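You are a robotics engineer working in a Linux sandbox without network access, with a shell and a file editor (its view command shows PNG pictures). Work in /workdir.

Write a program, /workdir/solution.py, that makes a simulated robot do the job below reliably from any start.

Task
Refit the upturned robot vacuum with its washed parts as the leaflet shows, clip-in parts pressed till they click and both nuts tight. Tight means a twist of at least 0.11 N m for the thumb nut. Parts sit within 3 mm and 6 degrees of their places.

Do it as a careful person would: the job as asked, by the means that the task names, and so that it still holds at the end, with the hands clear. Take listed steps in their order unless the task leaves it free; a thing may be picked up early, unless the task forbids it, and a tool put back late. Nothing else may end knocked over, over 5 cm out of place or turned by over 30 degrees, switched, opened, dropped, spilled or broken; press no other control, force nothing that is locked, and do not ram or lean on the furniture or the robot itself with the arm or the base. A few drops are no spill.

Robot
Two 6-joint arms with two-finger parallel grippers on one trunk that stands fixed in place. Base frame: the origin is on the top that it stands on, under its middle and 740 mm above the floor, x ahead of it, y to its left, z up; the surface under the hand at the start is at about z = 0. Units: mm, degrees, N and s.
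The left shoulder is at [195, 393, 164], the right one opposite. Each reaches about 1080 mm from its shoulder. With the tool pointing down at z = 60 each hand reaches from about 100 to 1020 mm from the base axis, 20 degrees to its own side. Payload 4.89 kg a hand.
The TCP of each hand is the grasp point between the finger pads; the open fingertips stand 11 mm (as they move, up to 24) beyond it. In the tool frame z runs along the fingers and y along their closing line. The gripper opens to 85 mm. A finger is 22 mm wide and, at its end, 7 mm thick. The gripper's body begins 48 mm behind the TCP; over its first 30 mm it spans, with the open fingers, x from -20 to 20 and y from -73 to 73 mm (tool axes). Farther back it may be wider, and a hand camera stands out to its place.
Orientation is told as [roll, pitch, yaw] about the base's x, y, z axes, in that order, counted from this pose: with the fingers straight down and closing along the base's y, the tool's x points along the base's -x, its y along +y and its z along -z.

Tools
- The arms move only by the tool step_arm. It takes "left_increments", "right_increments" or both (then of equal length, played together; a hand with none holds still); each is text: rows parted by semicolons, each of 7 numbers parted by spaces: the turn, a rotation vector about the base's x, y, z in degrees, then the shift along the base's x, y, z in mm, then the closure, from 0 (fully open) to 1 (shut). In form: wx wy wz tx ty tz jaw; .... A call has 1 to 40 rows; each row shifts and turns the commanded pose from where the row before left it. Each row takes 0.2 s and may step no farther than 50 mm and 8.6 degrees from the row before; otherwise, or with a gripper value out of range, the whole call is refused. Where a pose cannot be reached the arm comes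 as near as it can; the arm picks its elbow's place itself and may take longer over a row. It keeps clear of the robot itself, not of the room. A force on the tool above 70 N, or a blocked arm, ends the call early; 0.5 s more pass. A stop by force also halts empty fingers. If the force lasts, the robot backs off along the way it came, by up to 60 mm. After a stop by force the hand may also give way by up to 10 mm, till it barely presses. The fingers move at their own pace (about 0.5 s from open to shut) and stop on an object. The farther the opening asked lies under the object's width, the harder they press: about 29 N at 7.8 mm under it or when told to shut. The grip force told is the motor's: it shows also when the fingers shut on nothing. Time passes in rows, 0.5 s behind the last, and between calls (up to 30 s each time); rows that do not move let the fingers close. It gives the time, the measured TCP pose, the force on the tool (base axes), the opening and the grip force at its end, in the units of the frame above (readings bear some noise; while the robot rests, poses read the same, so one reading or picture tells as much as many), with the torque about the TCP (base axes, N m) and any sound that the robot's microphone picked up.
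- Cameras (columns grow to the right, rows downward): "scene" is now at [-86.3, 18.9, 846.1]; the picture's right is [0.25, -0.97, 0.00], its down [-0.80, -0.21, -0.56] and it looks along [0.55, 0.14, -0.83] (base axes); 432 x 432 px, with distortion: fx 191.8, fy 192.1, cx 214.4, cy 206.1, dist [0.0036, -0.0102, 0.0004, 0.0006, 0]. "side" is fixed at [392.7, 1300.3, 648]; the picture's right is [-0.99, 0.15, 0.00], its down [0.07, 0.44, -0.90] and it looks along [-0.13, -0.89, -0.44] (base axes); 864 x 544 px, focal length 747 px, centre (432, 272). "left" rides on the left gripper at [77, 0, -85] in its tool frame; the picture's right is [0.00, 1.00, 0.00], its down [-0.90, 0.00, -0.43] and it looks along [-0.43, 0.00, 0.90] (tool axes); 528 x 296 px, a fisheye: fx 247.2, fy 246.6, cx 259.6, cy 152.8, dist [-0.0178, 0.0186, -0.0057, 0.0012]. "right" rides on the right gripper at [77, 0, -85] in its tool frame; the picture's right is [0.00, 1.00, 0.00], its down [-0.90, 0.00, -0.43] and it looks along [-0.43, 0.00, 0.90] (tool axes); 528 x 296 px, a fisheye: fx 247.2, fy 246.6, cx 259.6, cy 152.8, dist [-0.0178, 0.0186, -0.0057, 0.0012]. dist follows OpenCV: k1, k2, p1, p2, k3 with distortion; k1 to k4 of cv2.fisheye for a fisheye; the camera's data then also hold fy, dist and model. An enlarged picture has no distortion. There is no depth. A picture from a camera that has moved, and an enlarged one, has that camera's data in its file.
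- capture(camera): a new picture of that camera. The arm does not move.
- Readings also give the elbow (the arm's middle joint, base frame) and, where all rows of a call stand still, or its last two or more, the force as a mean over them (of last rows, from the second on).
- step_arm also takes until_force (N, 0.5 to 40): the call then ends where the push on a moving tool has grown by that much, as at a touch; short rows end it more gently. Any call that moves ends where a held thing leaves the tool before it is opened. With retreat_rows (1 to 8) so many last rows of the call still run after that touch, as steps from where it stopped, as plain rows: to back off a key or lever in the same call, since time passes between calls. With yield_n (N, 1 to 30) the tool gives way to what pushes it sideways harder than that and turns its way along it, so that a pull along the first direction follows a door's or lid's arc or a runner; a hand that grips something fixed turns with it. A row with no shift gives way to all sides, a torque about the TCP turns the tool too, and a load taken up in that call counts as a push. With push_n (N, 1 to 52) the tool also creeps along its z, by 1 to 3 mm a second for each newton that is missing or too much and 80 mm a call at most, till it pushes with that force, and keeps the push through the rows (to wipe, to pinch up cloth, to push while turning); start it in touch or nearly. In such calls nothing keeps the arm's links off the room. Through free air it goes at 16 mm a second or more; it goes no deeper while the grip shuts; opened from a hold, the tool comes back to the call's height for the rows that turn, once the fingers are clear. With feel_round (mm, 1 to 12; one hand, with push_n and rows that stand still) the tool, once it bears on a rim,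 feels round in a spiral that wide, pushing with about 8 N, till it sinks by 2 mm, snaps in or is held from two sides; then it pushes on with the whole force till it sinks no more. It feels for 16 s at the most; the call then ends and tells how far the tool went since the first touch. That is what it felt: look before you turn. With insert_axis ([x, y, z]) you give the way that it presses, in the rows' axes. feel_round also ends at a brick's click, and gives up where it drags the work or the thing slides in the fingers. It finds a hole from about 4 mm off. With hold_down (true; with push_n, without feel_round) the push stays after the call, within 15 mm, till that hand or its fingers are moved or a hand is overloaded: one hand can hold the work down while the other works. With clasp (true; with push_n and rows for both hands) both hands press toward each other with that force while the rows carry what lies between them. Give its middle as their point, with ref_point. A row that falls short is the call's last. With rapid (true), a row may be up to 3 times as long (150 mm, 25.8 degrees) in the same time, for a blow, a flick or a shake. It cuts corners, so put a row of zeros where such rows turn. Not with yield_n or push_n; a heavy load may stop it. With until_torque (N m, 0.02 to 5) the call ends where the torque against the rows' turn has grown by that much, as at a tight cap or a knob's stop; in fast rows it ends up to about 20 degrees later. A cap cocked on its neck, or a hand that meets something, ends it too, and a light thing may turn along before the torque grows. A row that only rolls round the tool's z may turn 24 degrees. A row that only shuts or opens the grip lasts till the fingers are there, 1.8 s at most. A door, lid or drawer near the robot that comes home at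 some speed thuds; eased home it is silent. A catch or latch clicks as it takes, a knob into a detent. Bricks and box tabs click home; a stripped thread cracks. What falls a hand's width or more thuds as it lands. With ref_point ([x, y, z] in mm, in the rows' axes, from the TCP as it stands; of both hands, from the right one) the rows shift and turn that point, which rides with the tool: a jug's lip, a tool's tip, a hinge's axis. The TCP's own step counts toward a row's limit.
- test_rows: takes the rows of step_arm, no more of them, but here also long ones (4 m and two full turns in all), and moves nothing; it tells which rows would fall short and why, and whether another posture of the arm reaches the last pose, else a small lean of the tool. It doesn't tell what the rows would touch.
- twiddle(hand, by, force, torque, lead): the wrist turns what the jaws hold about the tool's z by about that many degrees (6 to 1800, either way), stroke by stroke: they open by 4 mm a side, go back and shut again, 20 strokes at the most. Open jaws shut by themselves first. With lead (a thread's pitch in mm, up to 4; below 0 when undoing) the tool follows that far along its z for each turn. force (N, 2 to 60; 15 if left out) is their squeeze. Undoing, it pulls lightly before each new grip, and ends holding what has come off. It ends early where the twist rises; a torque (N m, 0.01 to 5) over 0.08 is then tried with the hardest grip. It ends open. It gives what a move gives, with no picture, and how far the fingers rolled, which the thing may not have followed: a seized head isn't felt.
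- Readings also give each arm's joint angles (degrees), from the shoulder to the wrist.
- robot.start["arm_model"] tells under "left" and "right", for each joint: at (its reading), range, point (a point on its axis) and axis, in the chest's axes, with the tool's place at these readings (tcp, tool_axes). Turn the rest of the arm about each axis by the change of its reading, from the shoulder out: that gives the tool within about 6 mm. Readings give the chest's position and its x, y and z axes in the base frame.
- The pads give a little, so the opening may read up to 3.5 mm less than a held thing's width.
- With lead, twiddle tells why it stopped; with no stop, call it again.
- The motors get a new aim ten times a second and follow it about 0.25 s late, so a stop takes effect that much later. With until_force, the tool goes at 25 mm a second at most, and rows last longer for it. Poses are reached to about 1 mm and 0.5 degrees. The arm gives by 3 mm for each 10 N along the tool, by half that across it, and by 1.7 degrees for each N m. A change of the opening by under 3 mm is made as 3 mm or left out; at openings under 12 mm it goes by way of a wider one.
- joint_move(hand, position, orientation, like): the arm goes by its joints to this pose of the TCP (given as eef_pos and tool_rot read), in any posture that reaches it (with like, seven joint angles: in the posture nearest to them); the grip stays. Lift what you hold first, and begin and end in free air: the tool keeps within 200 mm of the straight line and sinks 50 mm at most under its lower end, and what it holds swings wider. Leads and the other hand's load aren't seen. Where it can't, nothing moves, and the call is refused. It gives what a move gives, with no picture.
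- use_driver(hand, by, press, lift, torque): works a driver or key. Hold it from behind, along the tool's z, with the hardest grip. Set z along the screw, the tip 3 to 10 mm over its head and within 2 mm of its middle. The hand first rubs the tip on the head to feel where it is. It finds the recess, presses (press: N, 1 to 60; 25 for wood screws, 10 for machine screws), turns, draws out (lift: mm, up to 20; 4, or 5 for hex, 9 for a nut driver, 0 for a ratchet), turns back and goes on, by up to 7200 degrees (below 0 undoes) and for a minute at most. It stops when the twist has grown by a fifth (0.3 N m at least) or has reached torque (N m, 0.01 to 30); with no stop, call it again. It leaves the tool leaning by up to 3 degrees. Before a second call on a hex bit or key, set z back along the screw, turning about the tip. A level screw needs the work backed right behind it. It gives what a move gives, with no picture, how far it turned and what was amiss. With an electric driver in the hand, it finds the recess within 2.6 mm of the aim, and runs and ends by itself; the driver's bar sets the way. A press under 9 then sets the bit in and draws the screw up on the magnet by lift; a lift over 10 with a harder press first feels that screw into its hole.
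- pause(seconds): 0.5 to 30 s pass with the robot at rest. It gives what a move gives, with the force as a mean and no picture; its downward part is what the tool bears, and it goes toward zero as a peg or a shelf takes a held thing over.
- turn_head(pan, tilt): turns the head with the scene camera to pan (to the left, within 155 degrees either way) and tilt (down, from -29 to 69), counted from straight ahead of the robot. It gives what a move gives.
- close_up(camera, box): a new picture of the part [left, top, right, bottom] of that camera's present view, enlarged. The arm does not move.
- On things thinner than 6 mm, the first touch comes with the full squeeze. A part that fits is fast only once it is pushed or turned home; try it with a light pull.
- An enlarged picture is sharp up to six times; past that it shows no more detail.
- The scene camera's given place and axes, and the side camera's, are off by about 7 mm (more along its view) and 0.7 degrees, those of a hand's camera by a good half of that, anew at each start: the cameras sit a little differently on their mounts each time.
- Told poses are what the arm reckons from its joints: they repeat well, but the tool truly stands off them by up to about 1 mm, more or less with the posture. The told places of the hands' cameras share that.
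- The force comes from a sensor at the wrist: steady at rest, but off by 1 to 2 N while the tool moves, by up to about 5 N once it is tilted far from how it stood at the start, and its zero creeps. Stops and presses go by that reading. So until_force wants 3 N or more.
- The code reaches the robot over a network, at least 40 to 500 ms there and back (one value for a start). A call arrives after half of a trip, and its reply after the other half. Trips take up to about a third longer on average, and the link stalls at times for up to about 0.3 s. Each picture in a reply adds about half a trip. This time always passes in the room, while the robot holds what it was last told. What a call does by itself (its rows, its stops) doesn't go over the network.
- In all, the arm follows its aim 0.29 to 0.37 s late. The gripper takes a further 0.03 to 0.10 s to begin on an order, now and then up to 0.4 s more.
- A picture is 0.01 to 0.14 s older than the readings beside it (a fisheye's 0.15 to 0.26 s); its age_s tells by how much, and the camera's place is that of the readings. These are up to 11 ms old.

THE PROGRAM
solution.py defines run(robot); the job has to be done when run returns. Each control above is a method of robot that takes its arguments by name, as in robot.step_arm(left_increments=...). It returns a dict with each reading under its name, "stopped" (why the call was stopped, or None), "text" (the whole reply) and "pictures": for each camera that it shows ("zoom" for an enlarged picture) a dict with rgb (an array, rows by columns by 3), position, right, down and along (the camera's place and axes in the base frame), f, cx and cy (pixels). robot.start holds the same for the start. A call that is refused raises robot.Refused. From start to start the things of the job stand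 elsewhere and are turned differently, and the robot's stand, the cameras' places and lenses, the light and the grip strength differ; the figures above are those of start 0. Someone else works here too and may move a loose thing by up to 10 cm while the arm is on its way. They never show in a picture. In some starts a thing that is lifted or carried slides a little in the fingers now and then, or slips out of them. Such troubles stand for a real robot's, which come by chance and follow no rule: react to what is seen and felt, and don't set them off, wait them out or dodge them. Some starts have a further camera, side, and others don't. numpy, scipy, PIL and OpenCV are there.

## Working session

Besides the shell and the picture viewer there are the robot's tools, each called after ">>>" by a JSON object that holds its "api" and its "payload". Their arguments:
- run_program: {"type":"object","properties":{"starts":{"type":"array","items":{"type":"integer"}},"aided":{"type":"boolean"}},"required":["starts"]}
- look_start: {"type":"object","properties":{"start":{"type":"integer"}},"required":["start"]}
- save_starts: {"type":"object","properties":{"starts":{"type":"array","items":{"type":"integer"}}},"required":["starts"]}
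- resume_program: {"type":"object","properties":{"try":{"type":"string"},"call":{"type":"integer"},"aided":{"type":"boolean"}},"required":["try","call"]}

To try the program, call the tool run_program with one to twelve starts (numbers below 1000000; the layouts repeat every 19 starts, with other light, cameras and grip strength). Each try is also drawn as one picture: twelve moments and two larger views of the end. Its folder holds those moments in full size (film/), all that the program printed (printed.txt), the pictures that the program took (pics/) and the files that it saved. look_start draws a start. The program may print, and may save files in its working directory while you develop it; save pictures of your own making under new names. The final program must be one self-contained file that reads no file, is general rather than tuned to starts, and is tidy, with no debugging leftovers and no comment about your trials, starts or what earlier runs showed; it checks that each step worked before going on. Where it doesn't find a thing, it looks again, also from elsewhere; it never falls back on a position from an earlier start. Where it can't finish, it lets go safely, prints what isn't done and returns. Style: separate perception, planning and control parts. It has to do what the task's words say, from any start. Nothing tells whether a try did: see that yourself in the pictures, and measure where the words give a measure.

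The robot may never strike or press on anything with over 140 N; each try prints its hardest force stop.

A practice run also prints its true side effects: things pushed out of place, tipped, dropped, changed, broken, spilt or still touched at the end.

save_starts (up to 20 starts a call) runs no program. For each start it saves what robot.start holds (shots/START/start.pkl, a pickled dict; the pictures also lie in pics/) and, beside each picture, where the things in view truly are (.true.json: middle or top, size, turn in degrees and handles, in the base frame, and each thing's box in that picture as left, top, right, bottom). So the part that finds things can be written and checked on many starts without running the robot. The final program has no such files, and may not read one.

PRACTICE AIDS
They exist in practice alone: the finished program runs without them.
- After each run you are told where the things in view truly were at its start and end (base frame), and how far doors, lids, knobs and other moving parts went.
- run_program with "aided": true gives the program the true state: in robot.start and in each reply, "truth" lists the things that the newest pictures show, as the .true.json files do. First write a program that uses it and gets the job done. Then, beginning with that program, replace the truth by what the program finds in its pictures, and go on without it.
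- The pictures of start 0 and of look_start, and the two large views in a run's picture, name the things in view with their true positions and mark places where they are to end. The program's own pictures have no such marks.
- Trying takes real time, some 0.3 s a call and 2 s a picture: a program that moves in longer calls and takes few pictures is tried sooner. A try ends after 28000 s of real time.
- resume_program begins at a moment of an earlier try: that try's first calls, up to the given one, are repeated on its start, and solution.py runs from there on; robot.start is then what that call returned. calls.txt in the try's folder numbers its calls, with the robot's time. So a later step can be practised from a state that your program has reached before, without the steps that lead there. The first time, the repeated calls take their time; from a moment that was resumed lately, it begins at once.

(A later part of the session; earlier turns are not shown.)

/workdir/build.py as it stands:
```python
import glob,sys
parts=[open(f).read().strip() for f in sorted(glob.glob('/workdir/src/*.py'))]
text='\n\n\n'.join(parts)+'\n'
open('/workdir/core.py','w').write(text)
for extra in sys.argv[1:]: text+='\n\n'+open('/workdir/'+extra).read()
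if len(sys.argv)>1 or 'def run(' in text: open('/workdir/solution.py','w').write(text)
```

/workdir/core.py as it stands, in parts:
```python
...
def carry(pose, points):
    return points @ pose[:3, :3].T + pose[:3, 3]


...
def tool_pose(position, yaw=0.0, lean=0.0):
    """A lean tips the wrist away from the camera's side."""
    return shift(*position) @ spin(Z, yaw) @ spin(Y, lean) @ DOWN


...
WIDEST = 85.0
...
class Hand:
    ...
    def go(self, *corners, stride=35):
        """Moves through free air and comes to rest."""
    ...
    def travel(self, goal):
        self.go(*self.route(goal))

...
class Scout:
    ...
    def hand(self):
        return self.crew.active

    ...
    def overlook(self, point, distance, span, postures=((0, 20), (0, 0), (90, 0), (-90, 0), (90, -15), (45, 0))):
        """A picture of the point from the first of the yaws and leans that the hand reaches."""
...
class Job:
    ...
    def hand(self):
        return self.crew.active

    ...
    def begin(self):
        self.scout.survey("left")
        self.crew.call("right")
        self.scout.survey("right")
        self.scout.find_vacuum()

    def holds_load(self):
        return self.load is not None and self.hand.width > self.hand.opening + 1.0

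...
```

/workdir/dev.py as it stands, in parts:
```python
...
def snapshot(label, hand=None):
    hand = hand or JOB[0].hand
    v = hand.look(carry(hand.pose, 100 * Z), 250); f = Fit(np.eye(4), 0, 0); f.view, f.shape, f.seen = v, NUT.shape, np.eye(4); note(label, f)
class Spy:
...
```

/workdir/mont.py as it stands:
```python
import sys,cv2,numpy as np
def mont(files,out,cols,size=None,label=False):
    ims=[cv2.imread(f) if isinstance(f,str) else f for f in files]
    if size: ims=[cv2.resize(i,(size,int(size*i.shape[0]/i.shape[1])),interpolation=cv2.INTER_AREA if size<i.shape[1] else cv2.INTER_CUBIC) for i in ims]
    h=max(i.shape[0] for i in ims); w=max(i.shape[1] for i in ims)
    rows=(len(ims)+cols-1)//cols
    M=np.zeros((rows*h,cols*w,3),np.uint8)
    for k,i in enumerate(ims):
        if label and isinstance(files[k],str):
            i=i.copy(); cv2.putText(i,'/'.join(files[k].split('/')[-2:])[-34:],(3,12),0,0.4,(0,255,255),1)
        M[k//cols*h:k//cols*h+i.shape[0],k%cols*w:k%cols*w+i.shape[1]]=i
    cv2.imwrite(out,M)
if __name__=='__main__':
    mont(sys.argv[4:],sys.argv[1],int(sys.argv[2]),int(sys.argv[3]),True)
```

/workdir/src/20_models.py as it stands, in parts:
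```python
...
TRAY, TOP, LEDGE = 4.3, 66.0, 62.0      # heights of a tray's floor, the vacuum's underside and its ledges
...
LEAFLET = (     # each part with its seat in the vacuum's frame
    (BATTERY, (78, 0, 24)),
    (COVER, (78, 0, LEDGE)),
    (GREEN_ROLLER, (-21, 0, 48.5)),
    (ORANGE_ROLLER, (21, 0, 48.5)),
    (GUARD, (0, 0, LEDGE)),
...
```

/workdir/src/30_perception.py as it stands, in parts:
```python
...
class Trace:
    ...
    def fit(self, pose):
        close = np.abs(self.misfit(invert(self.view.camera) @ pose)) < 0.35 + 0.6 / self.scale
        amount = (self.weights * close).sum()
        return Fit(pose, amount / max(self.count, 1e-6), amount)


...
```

```bash
cd /workdir && cat runs/004_start0/solution.py | tail -25; python3 mont.py /tmp/m.png 3 500 runs/015_start4/n001.jpg runs/015_start4/n003.jpg runs/015_start4/n004.jpg runs/015_start4/n005.jpg runs/015_start4/n006.jpg runs/015_start4/n007.jpg
```

```text
def project(pic,P):
    P=np.asarray(P,float); d=P-pic['position']
    x,y,z=d@pic['right'],d@pic['down'],d@pic['along']
    if pic.get('model')=='fisheye':
        r=np.hypot(x,y); th=np.arctan2(r,z); k=pic['dist']
        td=th*(1+k[0]*th**2+k[1]*th**4+k[2]*th**6+k[3]*th**8)
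        s=td/np.maximum(r,1e-9)
        return np.stack([pic['cx']+pic['f']*x*s,pic['cy']+pic['fy']*y*s],-1)
    return np.stack([pic['cx']+pic['f']*x/z,pic['cy']+pic.get('fy',pic['f'])*y/z],-1)
def save(name,rgb): cv2.imwrite(name,np.ascontiguousarray(rgb[...,::-1]))
def zoom_at(robot,cam,pic,P,half):
    u,v=project(pic,P)
    box=[int(max(0,u-half)),int(max(0,v-half)),int(min(527,u+half)),int(min(295,v+half))]
    return robot.close_up(camera=cam,box=box)['pictures']['zoom']
def run(robot):
    sh={'last':robot.start}
    L=Arm(robot,'left',sh); Rr=Arm(robot,'right',sh)
    r=Rr.go([500,100,300],rpy(0,-45,0))
    pic=robot.capture(camera='right')['pictures']['right']
    save('leaf.png',pic['rgb'][::-1,::-1])
    i=0
    for v in (40,95,150):
        for u in (160,230,300,370):
            z=robot.close_up(camera='right',box=[u-44,max(0,v-44),u+44,max(0,v-44)+88])['pictures']['zoom']
            save('leaf%02d.png'%i,z['rgb'][::-1,::-1]); i+=1
```

View /tmp/m.png

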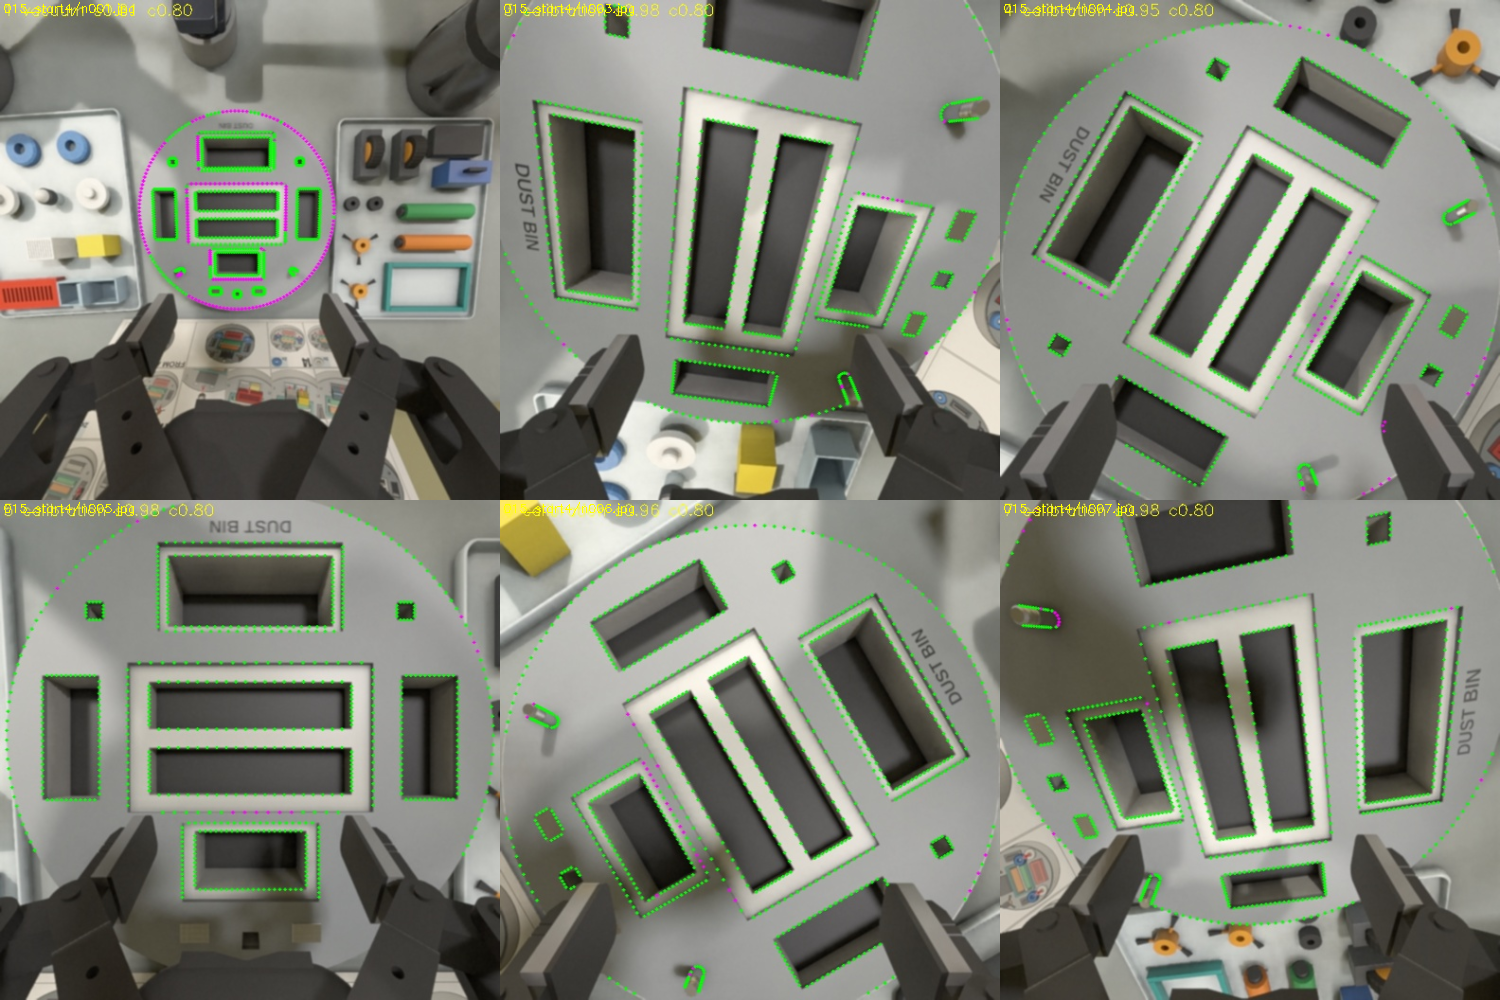

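```bash
cd /workdir && cat > run1.py <<'EOF'
STEPS = list(range(20))
def run(robot):
    job = Job(Spy(robot)); JOB.append(job)
    job.begin()
    h = job.hand
    v = job.scout.vacuum[:3, 3]
    h.travel(tool_pose((v[0] + 120, v[1], 300), 0, -45))
    cv2.imwrite("leaf.jpg", SPY[0].close_up(camera="right", box=[130, 40, 400, 295])["pictures"]["zoom"]["rgb"][::-1, ::-1, ::-1])
    h.go(tool_pose((v[0], v[1], 300), 0, 0))
    for kind, seat in [LEAFLET[i] for i in STEPS]:
        try:
            job.fit(kind, seat)
        except Exception:
            print("FAILED", kind.name, traceback.format_exc()[-900:])
            snapshot("failed")
            if job.holds_load(): return
            job.load = None; job.hand.hang = 30; job.hand.opening = WIDEST
            job.scout.fitted.append((kind, seat))
    job.hand.opening = WIDEST
    view = job.scout.overlook(carry(job.scout.vacuum, TOP * Z), 300, 170)
    cv2.imwrite("final.jpg", view.image[..., ::-1].astype(np.uint8))
EOF
echo "STEPS = [4, 5, 12, 14]" > steps.py; python3 build.py dev.py hooks.py run1.py steps.py
```

```text
(no output)
```

>>> {"api": "run_program", "payload": {"starts": [0,1]}}

```text
start 0: the program ran to its end; ended at 460 s after 288 calls; force stops 0; side effects: vac brush1 is still touched; picture: runs/017_start0/film.png
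truly, at the start (base frame, mm): robot vacuum middle [360.0, 100.0, 46.0], turned -90.0 degrees; battery pack middle [282.0, 527.0, 28.0], turned -99.0 degrees; orange roller middle [392.0, 474.0, 18.0], turned -99.0 degrees; green roller middle [337.0, 483.0, 18.0], turned -99.0 degrees; side brush middle [468.0, 335.0, 11.0], turned -99.0 degrees; side brush middle [384.0, 348.0, 11.0], turned -99.0 degrees; dust cup middle [485.0, -176.0, 31.0], turned -94.0 degrees; foam filter middle [407.0, -146.0, 29.0], turned -94.0 degrees; pleated filter middle [401.0, -231.0, 29.0], turned -94.0 degrees; mop pad middle [227.0, -175.0, 10.0], turned -94.0 degrees; mop pad middle [222.0, -265.0, 10.0], turned -94.0 degrees; battery cover middle [224.0, 531.0, 12.0], turned -99.0 degrees; drive module middle [234.0, 438.0, 30.0], turned -99.0 degrees; drive module middle [224.0, 373.0, 30.0], turned -99.0 degrees; castor middle [311.0, -226.0, 24.0], turned -94.0 degrees; roller guard middle [474.0, 461.0, 11.0], turned -99.0 degrees
truly, at the end (base frame, mm): robot vacuum middle [360.0, 100.0, 46.0], turned -90.0 degrees; battery pack middle [282.0, 527.0, 28.0], turned -99.0 degrees; orange roller middle [392.0, 474.0, 18.0], turned -99.0 degrees; green roller middle [337.0, 483.0, 18.0], turned -99.0 degrees; side brush middle [457.0, 11.0, 73.0], turned -90.0 degrees; side brush middle [457.0, 11.0, 103.0], turned -90.0 degrees; dust cup middle [485.0, -176.0, 31.0], turned -94.0 degrees; foam filter middle [407.0, -146.0, 29.0], turned -94.0 degrees; pleated filter middle [401.0, -231.0, 29.0], turned -94.0 degrees; mop pad middle [227.0, -175.0, 10.0], turned -94.0 degrees; mop pad middle [222.0, -265.0, 10.0], turned -94.0 degrees; battery cover middle [224.0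, 531.0, 12.0], turned -99.0 degrees; drive module middle [234.0, 438.0, 30.0], turned -99.0 degrees; drive module middle [360.0, -12.0, 66.0], turned -90.0 degrees; castor middle [311.0, -226.0, 24.0], turned -94.0 degrees; roller guard middle [360.0, 100.0, 70.0], turned -90.0 degrees
.] tilt 0.0 s0.00 n0 c1.00
  [49] held side brush [469.8  11.7 131.8  -0.1] tilt 0.1 s0.98 n42 c0.51
   slide [ 0.29  0.06 -0.26 -0.04  0.41 -0.06] width 25.9 
  [50] anchor [360.5 100.5   0.5  -0.1] tilt 0.0 s0.94 n311 c0.80
    feel 6 True #245 [-0.1  0.7 14.2 -0.1 -0.2 -0.1] [0.4, 0.9, 1.2] 25.9
  lower -> False
  [51] held side brush [469.2  10.8 132.1  -0.1] tilt 0.2 s0.98 n42 c0.52
   slide [-0.04 -0.14 -0.22 -0.06  0.45 -0.06] width 25.9 
  [52] anchor [360.5 100.3   0.5  -0.1] tilt 0.0 s0.93 n312 c0.80
    feel 6 True #254 [ 0.3  0.4 14.4 -0.1 -0.2 -0.1] [0.8, 0.2, 1.6] 25.9
  lower -> False
  [53] held side brush [468.8  11.  131.9  -0.1] tilt 0.2 s0.97 n42 c0.53
   slide [ 0.17  0.06 -0.33 -0.07  0.46 -0.05] width 25.9 
  [54] anchor [360.5 100.3   0.5  -0.1] tilt 0.0 s0.94 n314 c0.80
    feel 6 True #263 [-0.2  0.6 14.4 -0.1 -0.2 -0.1] [-0.1, -0.1, 0.8] 25.9
  lower -> False
  [55] held side brush [468.9  11.  132.1  -0.1] tilt 0.1 s0.97 n42 c0.51
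   slide [ 0.07  0.07 -0.03 -0.06  0.43 -0.04] width 25.9 
  [56] anchor [360.5 100.3   0.4  -0.1] tilt 0.0 s0.93 n311 c0.80
    feel 6 True #270 [ 0.3  0.3 14.5 -0.1 -0.2 -0.1] [0.1, 0.0, 0.9] 25.9
  lower -> False
  [57] held side brush [469.1  11.  132.1  -0.1] tilt 0.1 s0.96 n42 c0.51
   slide [ 0.08 -0.02 -0.34 -0.08  0.4  -0.04] width 25.9 
  [58] anchor [360.5 100.3   0.5  -0.1] tilt 0.0 s0.95 n316 c0.80
    feel 6 True #279 [ 0.1  0.  23.1 -0.1 -0.2 -0.1] [0.3, 0.0, 0.1] 25.9
  lower -> False
  [59] held side brush [469.6  11.2 132.8  -0.1] tilt 0.1 s0.98 n43 c0.51
   slide [-0.16 -0.05 -0.15 -0.06  0.4  -0.04] width 25.9 
  [60] anchor [360.4 100.5   0.6  -0.1] tilt 0.0 s0.93 n310 c0.80
    feel 6 True #286 [ 0.4  0.5 14.6 -0.1 -0.2 -0.1] [0.7, -0.1, 1.0] 25.9
  lower -> False
  SETBACK in place #287: the side brush does not go in
FAILED side brush Traceback (most recent call last):
  File "solution.py", line 1499, in run
    job.fit(kind, seat)
    ~~~~~~~^^^^^^^^^^^^
  File "solution.py", line 1425, in g
    try: r = f(self, *a, **k)
             ~^^^^^^^^^^^^^^^
  File "solution.py", line 1388, in fit
    raise trouble
  File "solution.py", line 1384, in fit
    self.place(seat)
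    ~~~~~~~~~~^^^^^^
  File "solution.py", line 1425, in g
    try: r = f(self, *a, **k)
             ~^^^^^^^^^^^^^^^
  File "solution.py", line 1343, in place
    raise Setback(f"the {kind.name} does not go in")
<run_path>.Setback: the side brush does not go in

  [61] failed [0. 0. 0. 0.] tilt 0.0 s0.00 n0 c1.00

start 1: the program ran to its end; ended at 517 s after 180 calls; force stops 0; side effects: none; picture: runs/017_start1/film.png
truly, at the start (base frame, mm): robot vacuum middle [360.0, 100.0, 46.0], turned -90.0 degrees; battery pack middle [262.0, 489.0, 28.0], turned -87.0 degrees; orange roller middle [381.0, 460.0, 18.0], turned -87.0 degrees; green roller middle [326.0, 457.0, 18.0], turned -87.0 degrees; side brush middle [484.0, 339.0, 11.0], turned -87.0 degrees; side brush middle [399.0, 335.0, 11.0], turned -87.0 degrees; dust cup middle [503.0, -156.0, 31.0], turned -90.0 degrees; foam filter middle [423.0, -132.0, 29.0], turned -90.0 degrees; pleated filter middle [424.0, -217.0, 29.0], turned -90.0 degrees; mop pad middle [246.0, -173.0, 10.0], turned -90.0 degrees; mop pad middle [247.0, -263.0, 10.0], turned -90.0 degrees; battery cover middle [205.0, 482.0, 12.0], turned -87.0 degrees; drive module middle [234.0, 393.0, 30.0], turned -87.0 degrees; drive module middle [237.0, 327.0, 30.0], turned -87.0 degrees; castor middle [334.0, -217.0, 24.0], turned -90.0 degrees; roller guard middle [464.0, 463.0, 11.0], turned -87.0 degrees
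truly, at the end (base frame, mm): robot vacuum middle [360.0, 99.0, 46.0], turned -90.0 degrees; battery pack middle [262.0, 489.0, 28.0], turned -87.0 degrees; orange roller middle [381.0, 460.0, 18.0], turned -87.0 degrees; green roller middle [326.0, 457.0, 18.0], turned -87.0 degrees; side brush middle [484.0, 339.0, 11.0], turned -87.0 degrees; side brush middle [456.0, 10.0, 73.0], turned -90.0 degrees; dust cup middle [503.0, -156.0, 31.0], turned -90.0 degrees; foam filter middle [423.0, -132.0, 29.0], turned -90.0 degrees; pleated filter middle [424.0, -217.0, 29.0], turned -90.0 degrees; mop pad middle [246.0, -173.0, 10.0], turned -90.0 degrees; mop pad middle [247.0, -263.0, 10.0], turned -90.0 degrees; battery cover middle [205.0, 482.0, 12.0], turned -87.0 degrees; drive module middle [234.0, 393.0, 30.0], turned -87.0 degrees; drive module middle [359.0, -13.0, 66.0], turned -90.0 degrees; castor middle [334.0, -217.0, 24.0], turned -90.0 degrees; roller guard middle [360.0, 99.0, 69.0], turned -90.0 degrees
 #120 [0.  0.2 0.7 0.1 0.1 0.2] [-0.3, -0.7, 1.8] 18.0
  lower -> True
  [17] seated drive module [360.8 -11.7  39.9   0.1] tilt 0.1 s0.71 n35 c0.43
   off [0.49 0.06 0.1  0.05 0.01 0.11]
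== side brush (89, -89, 66.0) #124 t=267
  [18] rough side brush [387.1 336.9   4.1   2.6] tilt 0.0 s0.95 n58 c0.69
  [19] spot side brush [391.6 335.1   4.2   2.7] tilt 0.0 s0.99 n65 c0.52
  grip by right yaw 3 lean 0
  [20] gripped side brush [391.4 335.3   4.3   2.7] tilt 0.3 s0.96 n41 c0.37
   width 26.1 grip 34.8 vs expected [ 0.12  0.17 -0.06 -0.   -0.    0.23] loose [ 0.06  0.01 -0.14 -0.   -0.16  0.1 ] s0.95
  [21] held side brush [469.2  11.2 132.4   0. ] tilt 0.3 s0.93 n39 c0.57
   slide [ 0.3  -0.07 -0.28 -0.01  0.26  0.06] width 26.1 
  [22] anchor [360.3 100.1   0.4   0. ] tilt 0.0 s0.93 n316 c0.80
    feel 6 True #138 [ 0.9  0.3 -0.1 -0.1  0.2  0.1] [0.1, -0.2, 0.9] 26.1
  lower -> True
    feel 6 True #143 [ 0.2  0.3  8.4 -0.1  0.2  0.1] [-0.1, 0.2, 1.1] 12.0
    feel 40 True #144 [ 0.3  0.7  8.4 -0.1  0.3  0.1] [-0.4, -0.5, 1.6] 11.7
  pushed to -0.1
  [23] seated side brush [450.   11.4  66.4   0.1] tilt 0.0 s0.96 n58 c0.60
   off [ 0.66  0.26  0.02 -0.01 -0.02  0.08]
== thumb nut (89, -89, 80.5) #148 t=312
  [24] rough thumb nut [313.  355.4   4.1   0. ] tilt 0.0 s0.93 n45 c0.75
  [25] spot thumb nut [315.8 353.9   4.1   0. ] tilt 0.0 s0.93 n51 c0.73
  grip by right yaw 0 lean 0
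  [26] gripped thumb nut [315.7 354.2   4.1   0. ] tilt 0.2 s0.94 n32 c0.25
   width 24.9 grip 36.2 vs expected [-0.05  0.26  0.01  0.    0.   -0.  ] loose [-0.03 -0.    0.05  0.01  0.01  0.  ] s0.94
  [27] held thumb nut [468.8  10.9 132.7   0. ] tilt 0.3 s1.00 n34 c0.40
   slide [ 0.22 -0.16  0.   -0.02  0.08 -0.  ] width 24.9 
  [28] anchor [360.2 100.    0.4   0.1] tilt 0.0 s0.93 n316 c0.80
    feel 6 True #166 [ 0.1  0.2  7.2 -0.1  0.2 -0.1] [0.0, -0.1, 0.6] 24.9
  lower -> True
    twiddle (1020.0, None) #167 [  -0.7   -0.1    3.3    0.4   -0.2 -120.1] [0.3, 0.1, 0.2] 37.5
    twiddle (900.0, None) #168 [  -1.6   -0.7   -0.    -0.5   -0.4 -120.1] [0.1, -0.6, -0.1] 37.5
  STOPPED #169 the twist at the wrist rose to the torque asked for
    twiddle (233.0, 'the twist at the wrist rose to the torque asked for') #169 [-1.7 -1.1 -0.2 -0.4  0.1 43.8] [-0.2, 0.1, -0.1] 37.5
    feel 6 True #174 [-0.3  0.2  9.2 -0.1  0.1  0.1] [0.4, -0.1, 1.3] 9.6
  pushed to 0.1
  [29] seated thumb nut [448.2   9.7  80.9   0.1] tilt 0.0 s0.96 n52 c0.65
   off [-1.08 -1.38 -0.02  0.    0.01 -0.  ]
```

```bash
cd /workdir && sed -n 1,95p runs/017_start0/printed.txt | cut -c1-170; echo ......; sed -n 1,62p runs/017_start1/printed.txt | cut -c1-170
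```

```text
  survey left #0
  survey right #5
  [1] vacuum [364.1 103.3   4.5  -0.1] tilt 0.2 s0.86 n494 c0.80
== roller guard (0, 0, 62.0) #14 t=37
  [2] rough roller guard [471.4 456.3   4.8 171.2] tilt 0.1 s0.86 n127 c0.69
  mount [ 1.16  0.94  1.7  -0.32  0.46  0.16] vacuum [360.6 100.1  -0.1  -0.1] strays 0.26 views 5
  [3] spot roller guard [474.5 460.7   4.1 170.8] tilt 0.0 s0.97 n179 c0.83
  grip by left yaw -9 lean 0
  [4] gripped roller guard [474.3 461.7   4.6 170.9] tilt 0.4 s0.93 n113 c0.71
   width 7.9 grip 28.6 vs expected [ 0.11  0.26  0.06 -0.   -0.02  0.14] loose [-0.07  0.05  0.18 -0.14 -0.03 -0.03] s0.92
  [5] held roller guard [ 381.2  100.2  110.6 -179.5] tilt 0.4 s0.84 n102 c0.85
   slide [-0.37  0.18  0.88 -0.44  0.17 -0.17] width 7.9 
  [6] anchor [360.7 100.1   0.6  -0.1] tilt 0.1 s0.88 n372 c0.80
    feel 6 True #50 [ 0.  -0.3  0.4 -0.2 -0.   0.3] [-0.1, 0.7, 1.1] 7.9
    feel 36 True #51 [ 0.3 -0.3  0.1 -0.2 -0.   0.3] [-0.4, 1.1, 2.1] 7.9
  lower -> True
    feel 6 True #58 [-0.6 71.7 -2.8  0.   0.1 89.7] [0.2, 0.4, 1.5] 78.8
  STOPPED #59 stopped in row 1 (left hand): the held thing left the tool; the commanded pose is now the measured one
    feel 40 True #59 [-0.5 72.  -2.3  0.  -0.  89.6] [0.9, -0.3, 2.2] 77.8
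  pushed to 0.6
  [7] seated roller guard [ 360.2  100.    62.8 -179.8] tilt 0.2 s0.96 n166 c0.61
   off [-0.5  -0.07  0.25  0.23 -0.05  0.28]
== drive module (0, -112, 39.4) #62 t=130
  [8] rough drive module [220.6 369.3   4.5 170.8] tilt 0.1 s0.76 n80 c0.61
  mount [-4.34 -1.71  5.1   0.32  0.3   0.01] vacuum [360.1 100.4   0.2  -0.1] strays 0.2 views 5
  [9] spot drive module [223.8 373.7   4.7 170.7] tilt 0.0 s0.86 n84 c0.57
  grip by right yaw -9 lean 15
  [10] gripped drive module [224.  373.9   4.8 170.7] tilt 0.1 s0.89 n39 c0.52
   width 18.0 grip 26.0 vs expected [-0.02  0.27 -0.13 -0.02  0.    0.08] loose [ 0.01 -0.02 -0.62 -0.   -0.37  0.04] s0.89
  [11] held drive module [379.9 -11.  112.9 179.6] tilt 0.6 s0.89 n39 c0.38
   slide [-0.1   0.06  0.04 -0.05 -0.02  0.02] width 18.0 
  [12] anchor [360.4 100.6   0.3  -0.1] tilt 0.0 s0.97 n277 c0.80
    feel 6 True #95 [ 0.1 -0.7 18.4  0.3  0.  -0.3] [-0.4, -0.6, -1.0] 18.0
  HEARD #96 snap
    feel 36 True #96 [-0.2 -0.3  0.6  0.4  0.1 -0.3] [1.1, -0.4, 2.3] 18.0
  lower -> True
  [13] seated drive module [360.9 -11.5  39.7 179.7] tilt 0.0 s0.64 n33 c0.55
   off [ 0.56 -0.14  0.05 -0.04  0.01 -0.29]
== side brush (89, -89, 66.0) #100 t=204
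  [14] rough side brush [459.5 332.4   4.1 111. ] tilt 0.0 s0.95 n61 c0.66
  [15] spot side brush [460.8 336.2   4.1 110.5] tilt 0.0 s0.99 n65 c0.50
  grip by right yaw -9 lean 0
  [16] gripped side brush [461.1 336.6   4.3  -9.4] tilt 0.2 s0.96 n42 c0.34
   width 25.9 grip 28.8 vs expected [-0.19  0.28 -0.12 -0.   -0.   -0.01] loose [ 0.15  0.   -0.23 -0.04 -0.1   0.02] s0.95
  [17] held side brush [469.1  11.7 131.5  -0.3] tilt 0.3 s0.94 n41 c0.48
   slide [-0.38  0.05  0.16 -0.17 -0.01  0.04] width 25.9 
  [18] anchor [360.7 100.5   0.2  -0.1] tilt 0.0 s0.96 n321 c0.80
    feel 6 True #114 [ 0.3  0.3  0.  -0.1 -0.2 -0.1] [1.2, -0.2, 1.0] 25.9
  lower -> True
    feel 6 True #119 [ 0.5  0.7  8.1 -0.1 -0.2 -0.1] [0.3, 0.1, 0.9] 11.9
    feel 40 True #120 [ 0.6  0.2  8.1 -0.2 -0.2 -0.1] [0.7, -2.2, 1.2] 7.6
  STOPPED #121 stopped in row 4 (right hand): the held thing left the tool; the commanded pose is now the measured one
  SETBACK in push_home #121: the right arm did not get there: stopped in row 4 (right hand): the held thing left the tool; the commanded pose is now the measured one
  [19] trouble [0. 0. 0. 0.] tilt 0.0 s0.00 n0 c1.00
  [20] rough side brush [375.3 345.9   4.1 110.9] tilt 0.0 s0.88 n53 c0.73
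  [21] spot side brush [377.1 349.8   4.2 110.6] tilt 0.0 s1.00 n65 c0.56
  grip by right yaw -9 lean 0
  [22] gripped side brush [377.  350.2   4.3  -9.3] tilt 0.1 s0.96 n41 c0.34
   width 25.9 grip 28.2 vs expected [ 0.13  0.06 -0.06 -0.   -0.   -0.2 ] loose [ 0.07  0.01 -0.11 -0.06 -0.09 -0.04] s0.96
  [23] held side brush [469.3  11.3 132.2  -0.1] tilt 0.1 s0.97 n42 c0.51
   slide [ 0.15  0.02 -0.03 -0.05  0.15 -0.1 ] width 25.9 
  [24] anchor [360.6 100.4   0.4  -0.1] tilt 0.0 s0.95 n317 c0.80
    feel 6 True #138 [ 0.1  0.3 14.4 -0.1 -0.2 -0.1] [-0.3, 0.0, 1.1] 25.9
  lower -> False
  [25] held side brush [469.3  11.1 132.3  -0.1] tilt 0.0 s0.99 n44 c0.52
   slide [-0.12 -0.05 -0.05 -0.06  0.25 -0.05] width 25.9 
  [26] anchor [360.6 100.4   0.4  -0.1] tilt 0.0 s0.94 n315 c0.80
    feel 6 True #147 [-0.5  0.4 14.4 -0.1 -0.2 -0.1] [-0.1, -0.2, 1.3] 25.9
  lower -> False
  [27] held side brush [469.3  11.3 132.2  -0.1] tilt 0.0 s0.98 n43 c0.52
   slide [-0.09  0.23 -0.07 -0.06  0.3  -0.07] width 25.9 
  [28] anchor [360.6 100.4   0.5  -0.1] tilt 0.0 s0.95 n315 c0.80
    feel 6 True #157 [-0.1 -0.  14.4 -0.1 -0.2 -0.1] [0.3, 0.1, 2.1] 25.9
  lower -> False
  [29] held side brush [469.4  11.  132.2  -0.1] tilt 0.2 s0.97 n42 c0.52
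   slide [-0.18  0.14 -0.18 -0.06  0.45 -0.07] width 25.9 
  [30] anchor [360.7 100.4   0.4  -0.1] tilt 0.0 s0.93 n310 c0.80
    feel 6 True #164 [ 0.1  0.1 14.4 -0.1 -0.2 -0.1] [0.1, 0.6, 1.6] 25.9
  lower -> False
  [31] held side brush [469.3  10.9 132.1  -0.1] tilt 0.1 s0.98 n43 c0.50
   slide [-0.21  0.24 -0.05 -0.05  0.37 -0.09] width 25.9 
  [32] anchor [360.6 100.4   0.4  -0.1] tilt 0.0 s0.96 n320 c0.80
    feel 6 True #173 [ 0.5  0.2 23.7 -0.1 -0.2 -0.1] [0.0, -1.2, 1.0] 25.9
  lower -> False
  [33] held side brush [469.7  11.5 132.3  -0.1] tilt 0.1 s0.99 n43 c0.49
   slide [ 0.25  0.15  0.02 -0.06  0.39 -0.08] width 25.9 
  [34] anchor [360.5 100.6   0.4  -0.1] tilt 0.0 s0.95 n316 c0.80
    feel 6 True #182 [ 0.5  0.4 14.5 -0.1 -0.2 -0.1] [-0.1, 0.5, 1.3] 25.9
  lower -> False
  SETBACK in place #183: the side brush does not go in
  [35] trouble [0. 0. 0. 0.] tilt 0.0 s0.00 n0 c1.00
  [36] held side brush [469.7  11.6 132.   -0.1] tilt 0.1 s0.99 n43 c0.51
   slide [-0.19  0.26  0.02 -0.05  0.44 -0.08] width 25.9 
  [37] anchor [360.7 100.6   0.4  -0.1] tilt 0.0 s0.94 n313 c0.80
    feel 6 True #194 [ 0.1  0.7 14.3 -0.1 -0.2 -0.1] [0.7, -0.1, 1.1] 25.9
......
  survey left #0
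  survey right #5
  [1] vacuum [356.2  97.6   1.5  -0.2] tilt 0.1 s0.83 n483 c0.80
== roller guard (0, 0, 62.0) #14 t=36
  [2] rough roller guard [457.8 463.6   3.2   2.7] tilt 0.2 s0.81 n125 c0.68
  [3] vacuum [356.3 101.5  -4.3   0. ] tilt 0.4 s0.85 n490 c0.80
  SETBACK in calibrate #36: the left camera's views of the vacuum disagree
  [4] trouble [0. 0. 0. 0.] tilt 0.0 s0.00 n0 c1.00
  [5] rough roller guard [372.  472.3   5.2   2.4] tilt 0.0 s0.49 n84 c0.32
  survey left #39
  [6] rough roller guard [457.7 463.5   3.9   2.5] tilt 0.1 s0.73 n113 c0.69
  mount [-2.    3.39 -4.59 -0.12  0.1  -0.06] vacuum [360.1 100.1   0.    0.1] strays 0.14 views 5
  [7] spot roller guard [463.5 463.3   4.    2.5] tilt 0.3 s0.95 n191 c0.83
  grip by left yaw 3 lean 0
  [8] gripped roller guard [ 464.2  462.9    4.3 -177.3] tilt 0.2 s0.94 n113 c0.77
   width 8.1 grip 43.7 vs expected [-0.73  0.09 -0.26 -0.02  0.03  0.05] loose [-0.02  0.04  0.19 -0.13  0.13 -0.05] s0.94
  [9] held roller guard [ 379.6  100.   111.1 -179.5] tilt 0.7 s0.92 n110 c0.87
   slide [ 0.03  0.08  1.03 -0.52 -0.27 -0.06] width 8.1 SLID
  [10] anchor [360.4 100.3  -0.    0.1] tilt 0.1 s0.89 n363 c0.80
    feel 6 True #73 [ 0.1  0.2 -0.2  0.  -0.2  0.3] [0.0, -0.2, 0.8] 8.1
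    feel 36 True #74 [ 0.9 -0.4 -0.5  0.  -0.2  0.3] [-0.4, 0.5, 3.4] 8.1
  lower -> True
    feel 6 True #80 [  0.6  72.1  -2.2   0.2  -0.7 -89.8] [-0.2, 0.0, 0.9] 77.7
  HEARD #81 snap
    feel 40 True #81 [  2.1  71.7  -3.   -0.1  -0.5 -89.8] [0.7, 0.7, 7.4] 76.5
  pushed to 1.0
  [11] seated roller guard [ 360.   100.3   61.9 -179.7] tilt 0.3 s1.00 n158 c0.50
   off [-0.42 -0.01 -0.04 -0.24  0.22  0.21]
== drive module (0, -112, 39.4) #85 t=188
  [12] rough drive module [234.5 329.    3.9   2.9] tilt 0.1 s0.66 n70 c0.74
  mount [ 1.31  3.32  2.11 -0.07  0.19 -0.14] vacuum [359.9 100.1   0.3   0. ] strays 0.22 views 5
  [13] spot drive module [237.1 327.4   4.8   2.5] tilt 0.0 s0.86 n108 c0.62
  grip by right yaw 3 lean 0
  [14] gripped drive module [236.6 327.4   4.9   2.8] tilt 0.2 s0.86 n51 c0.27
   width 18.0 grip 38.0 vs expected [ 0.41  0.12 -0.05  0.01 -0.01 -0.19] loose [-0.21 -0.1  -0.65  0.16 -0.71  0.09] s0.85
  [15] held drive module [380.1 -11.9 112.4  -0. ] tilt 0.8 s0.88 n52 c0.23
   slide [-0.08  0.33 -0.13 -0.01 -0.03  0.04] width 18.0 
  [16] anchor [360.3 100.2   0.4  -0. ] tilt 0.0 s0.92 n302 c0.80
    feel 6 True #119 [-0.4  0.  14.6 -0.  -0.   0.1] [1.0, 0.0, -4.2] 18.0
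  HEARD #120 snap
    feel 36 True #120 [0.  0.2 0.7 0.1 0.1 0.2] [-0.3, -0.7, 1.8] 18.0
  lower -> True
  [17] seated drive module [360.8 -11.7  39.9   0.1] tilt 0.1 s0.71 n35 c0.43
   off [0.49 0.06 0.1  0.05 0.01 0.11]
== side brush (89, -89, 66.0) #124 t=267
  [18] rough side brush [387.1 336.9   4.1   2.6] tilt 0.0 s0.95 n58 c0.69
  [19] spot side brush [391.6 335.1   4.2   2.7] tilt 0.0 s0.99 n65 c0.52
  grip by right yaw 3 lean 0
  [20] gripped side brush [391.4 335.3   4.3   2.7] tilt 0.3 s0.96 n41 c0.37
   width 26.1 grip 34.8 vs expected [ 0.12  0.17 -0.06 -0.   -0.    0.23] loose [ 0.06  0.01 -0.14 -0.   -0.16  0.1 ] s0.95
  [21] held side brush [469.2  11.2 132.4   0. ] tilt 0.3 s0.93 n39 c0.57
   slide [ 0.3  -0.07 -0.28 -0.01  0.26  0.06] width 26.1 
  [22] anchor [360.3 100.1   0.4   0. ] tilt 0.0 s0.93 n316 c0.80
    feel 6 True #138 [ 0.9  0.3 -0.1 -0.1  0.2  0.1] [0.1, -0.2, 0.9] 26.1
  lower -> True
    feel 6 True #143 [ 0.2  0.3  8.4 -0.1  0.2  0.1] [-0.1, 0.2, 1.1] 12.0
    feel 40 True #144 [ 0.3  0.7  8.4 -0.1  0.3  0.1] [-0.4, -0.5, 1.6] 11.7
  pushed to -0.1
  [23] seated side brush [450.   11.4  66.4   0.1] tilt 0.0 s0.96 n58 c0.60
   off [ 0.66  0.26  0.02 -0.01 -0.02  0.08]
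== thumb nut (89, -89, 80.5) #148 t=312
  [24] rough thumb nut [313.  355.4   4.1   0. ] tilt 0.0 s0.93 n45 c0.75
```

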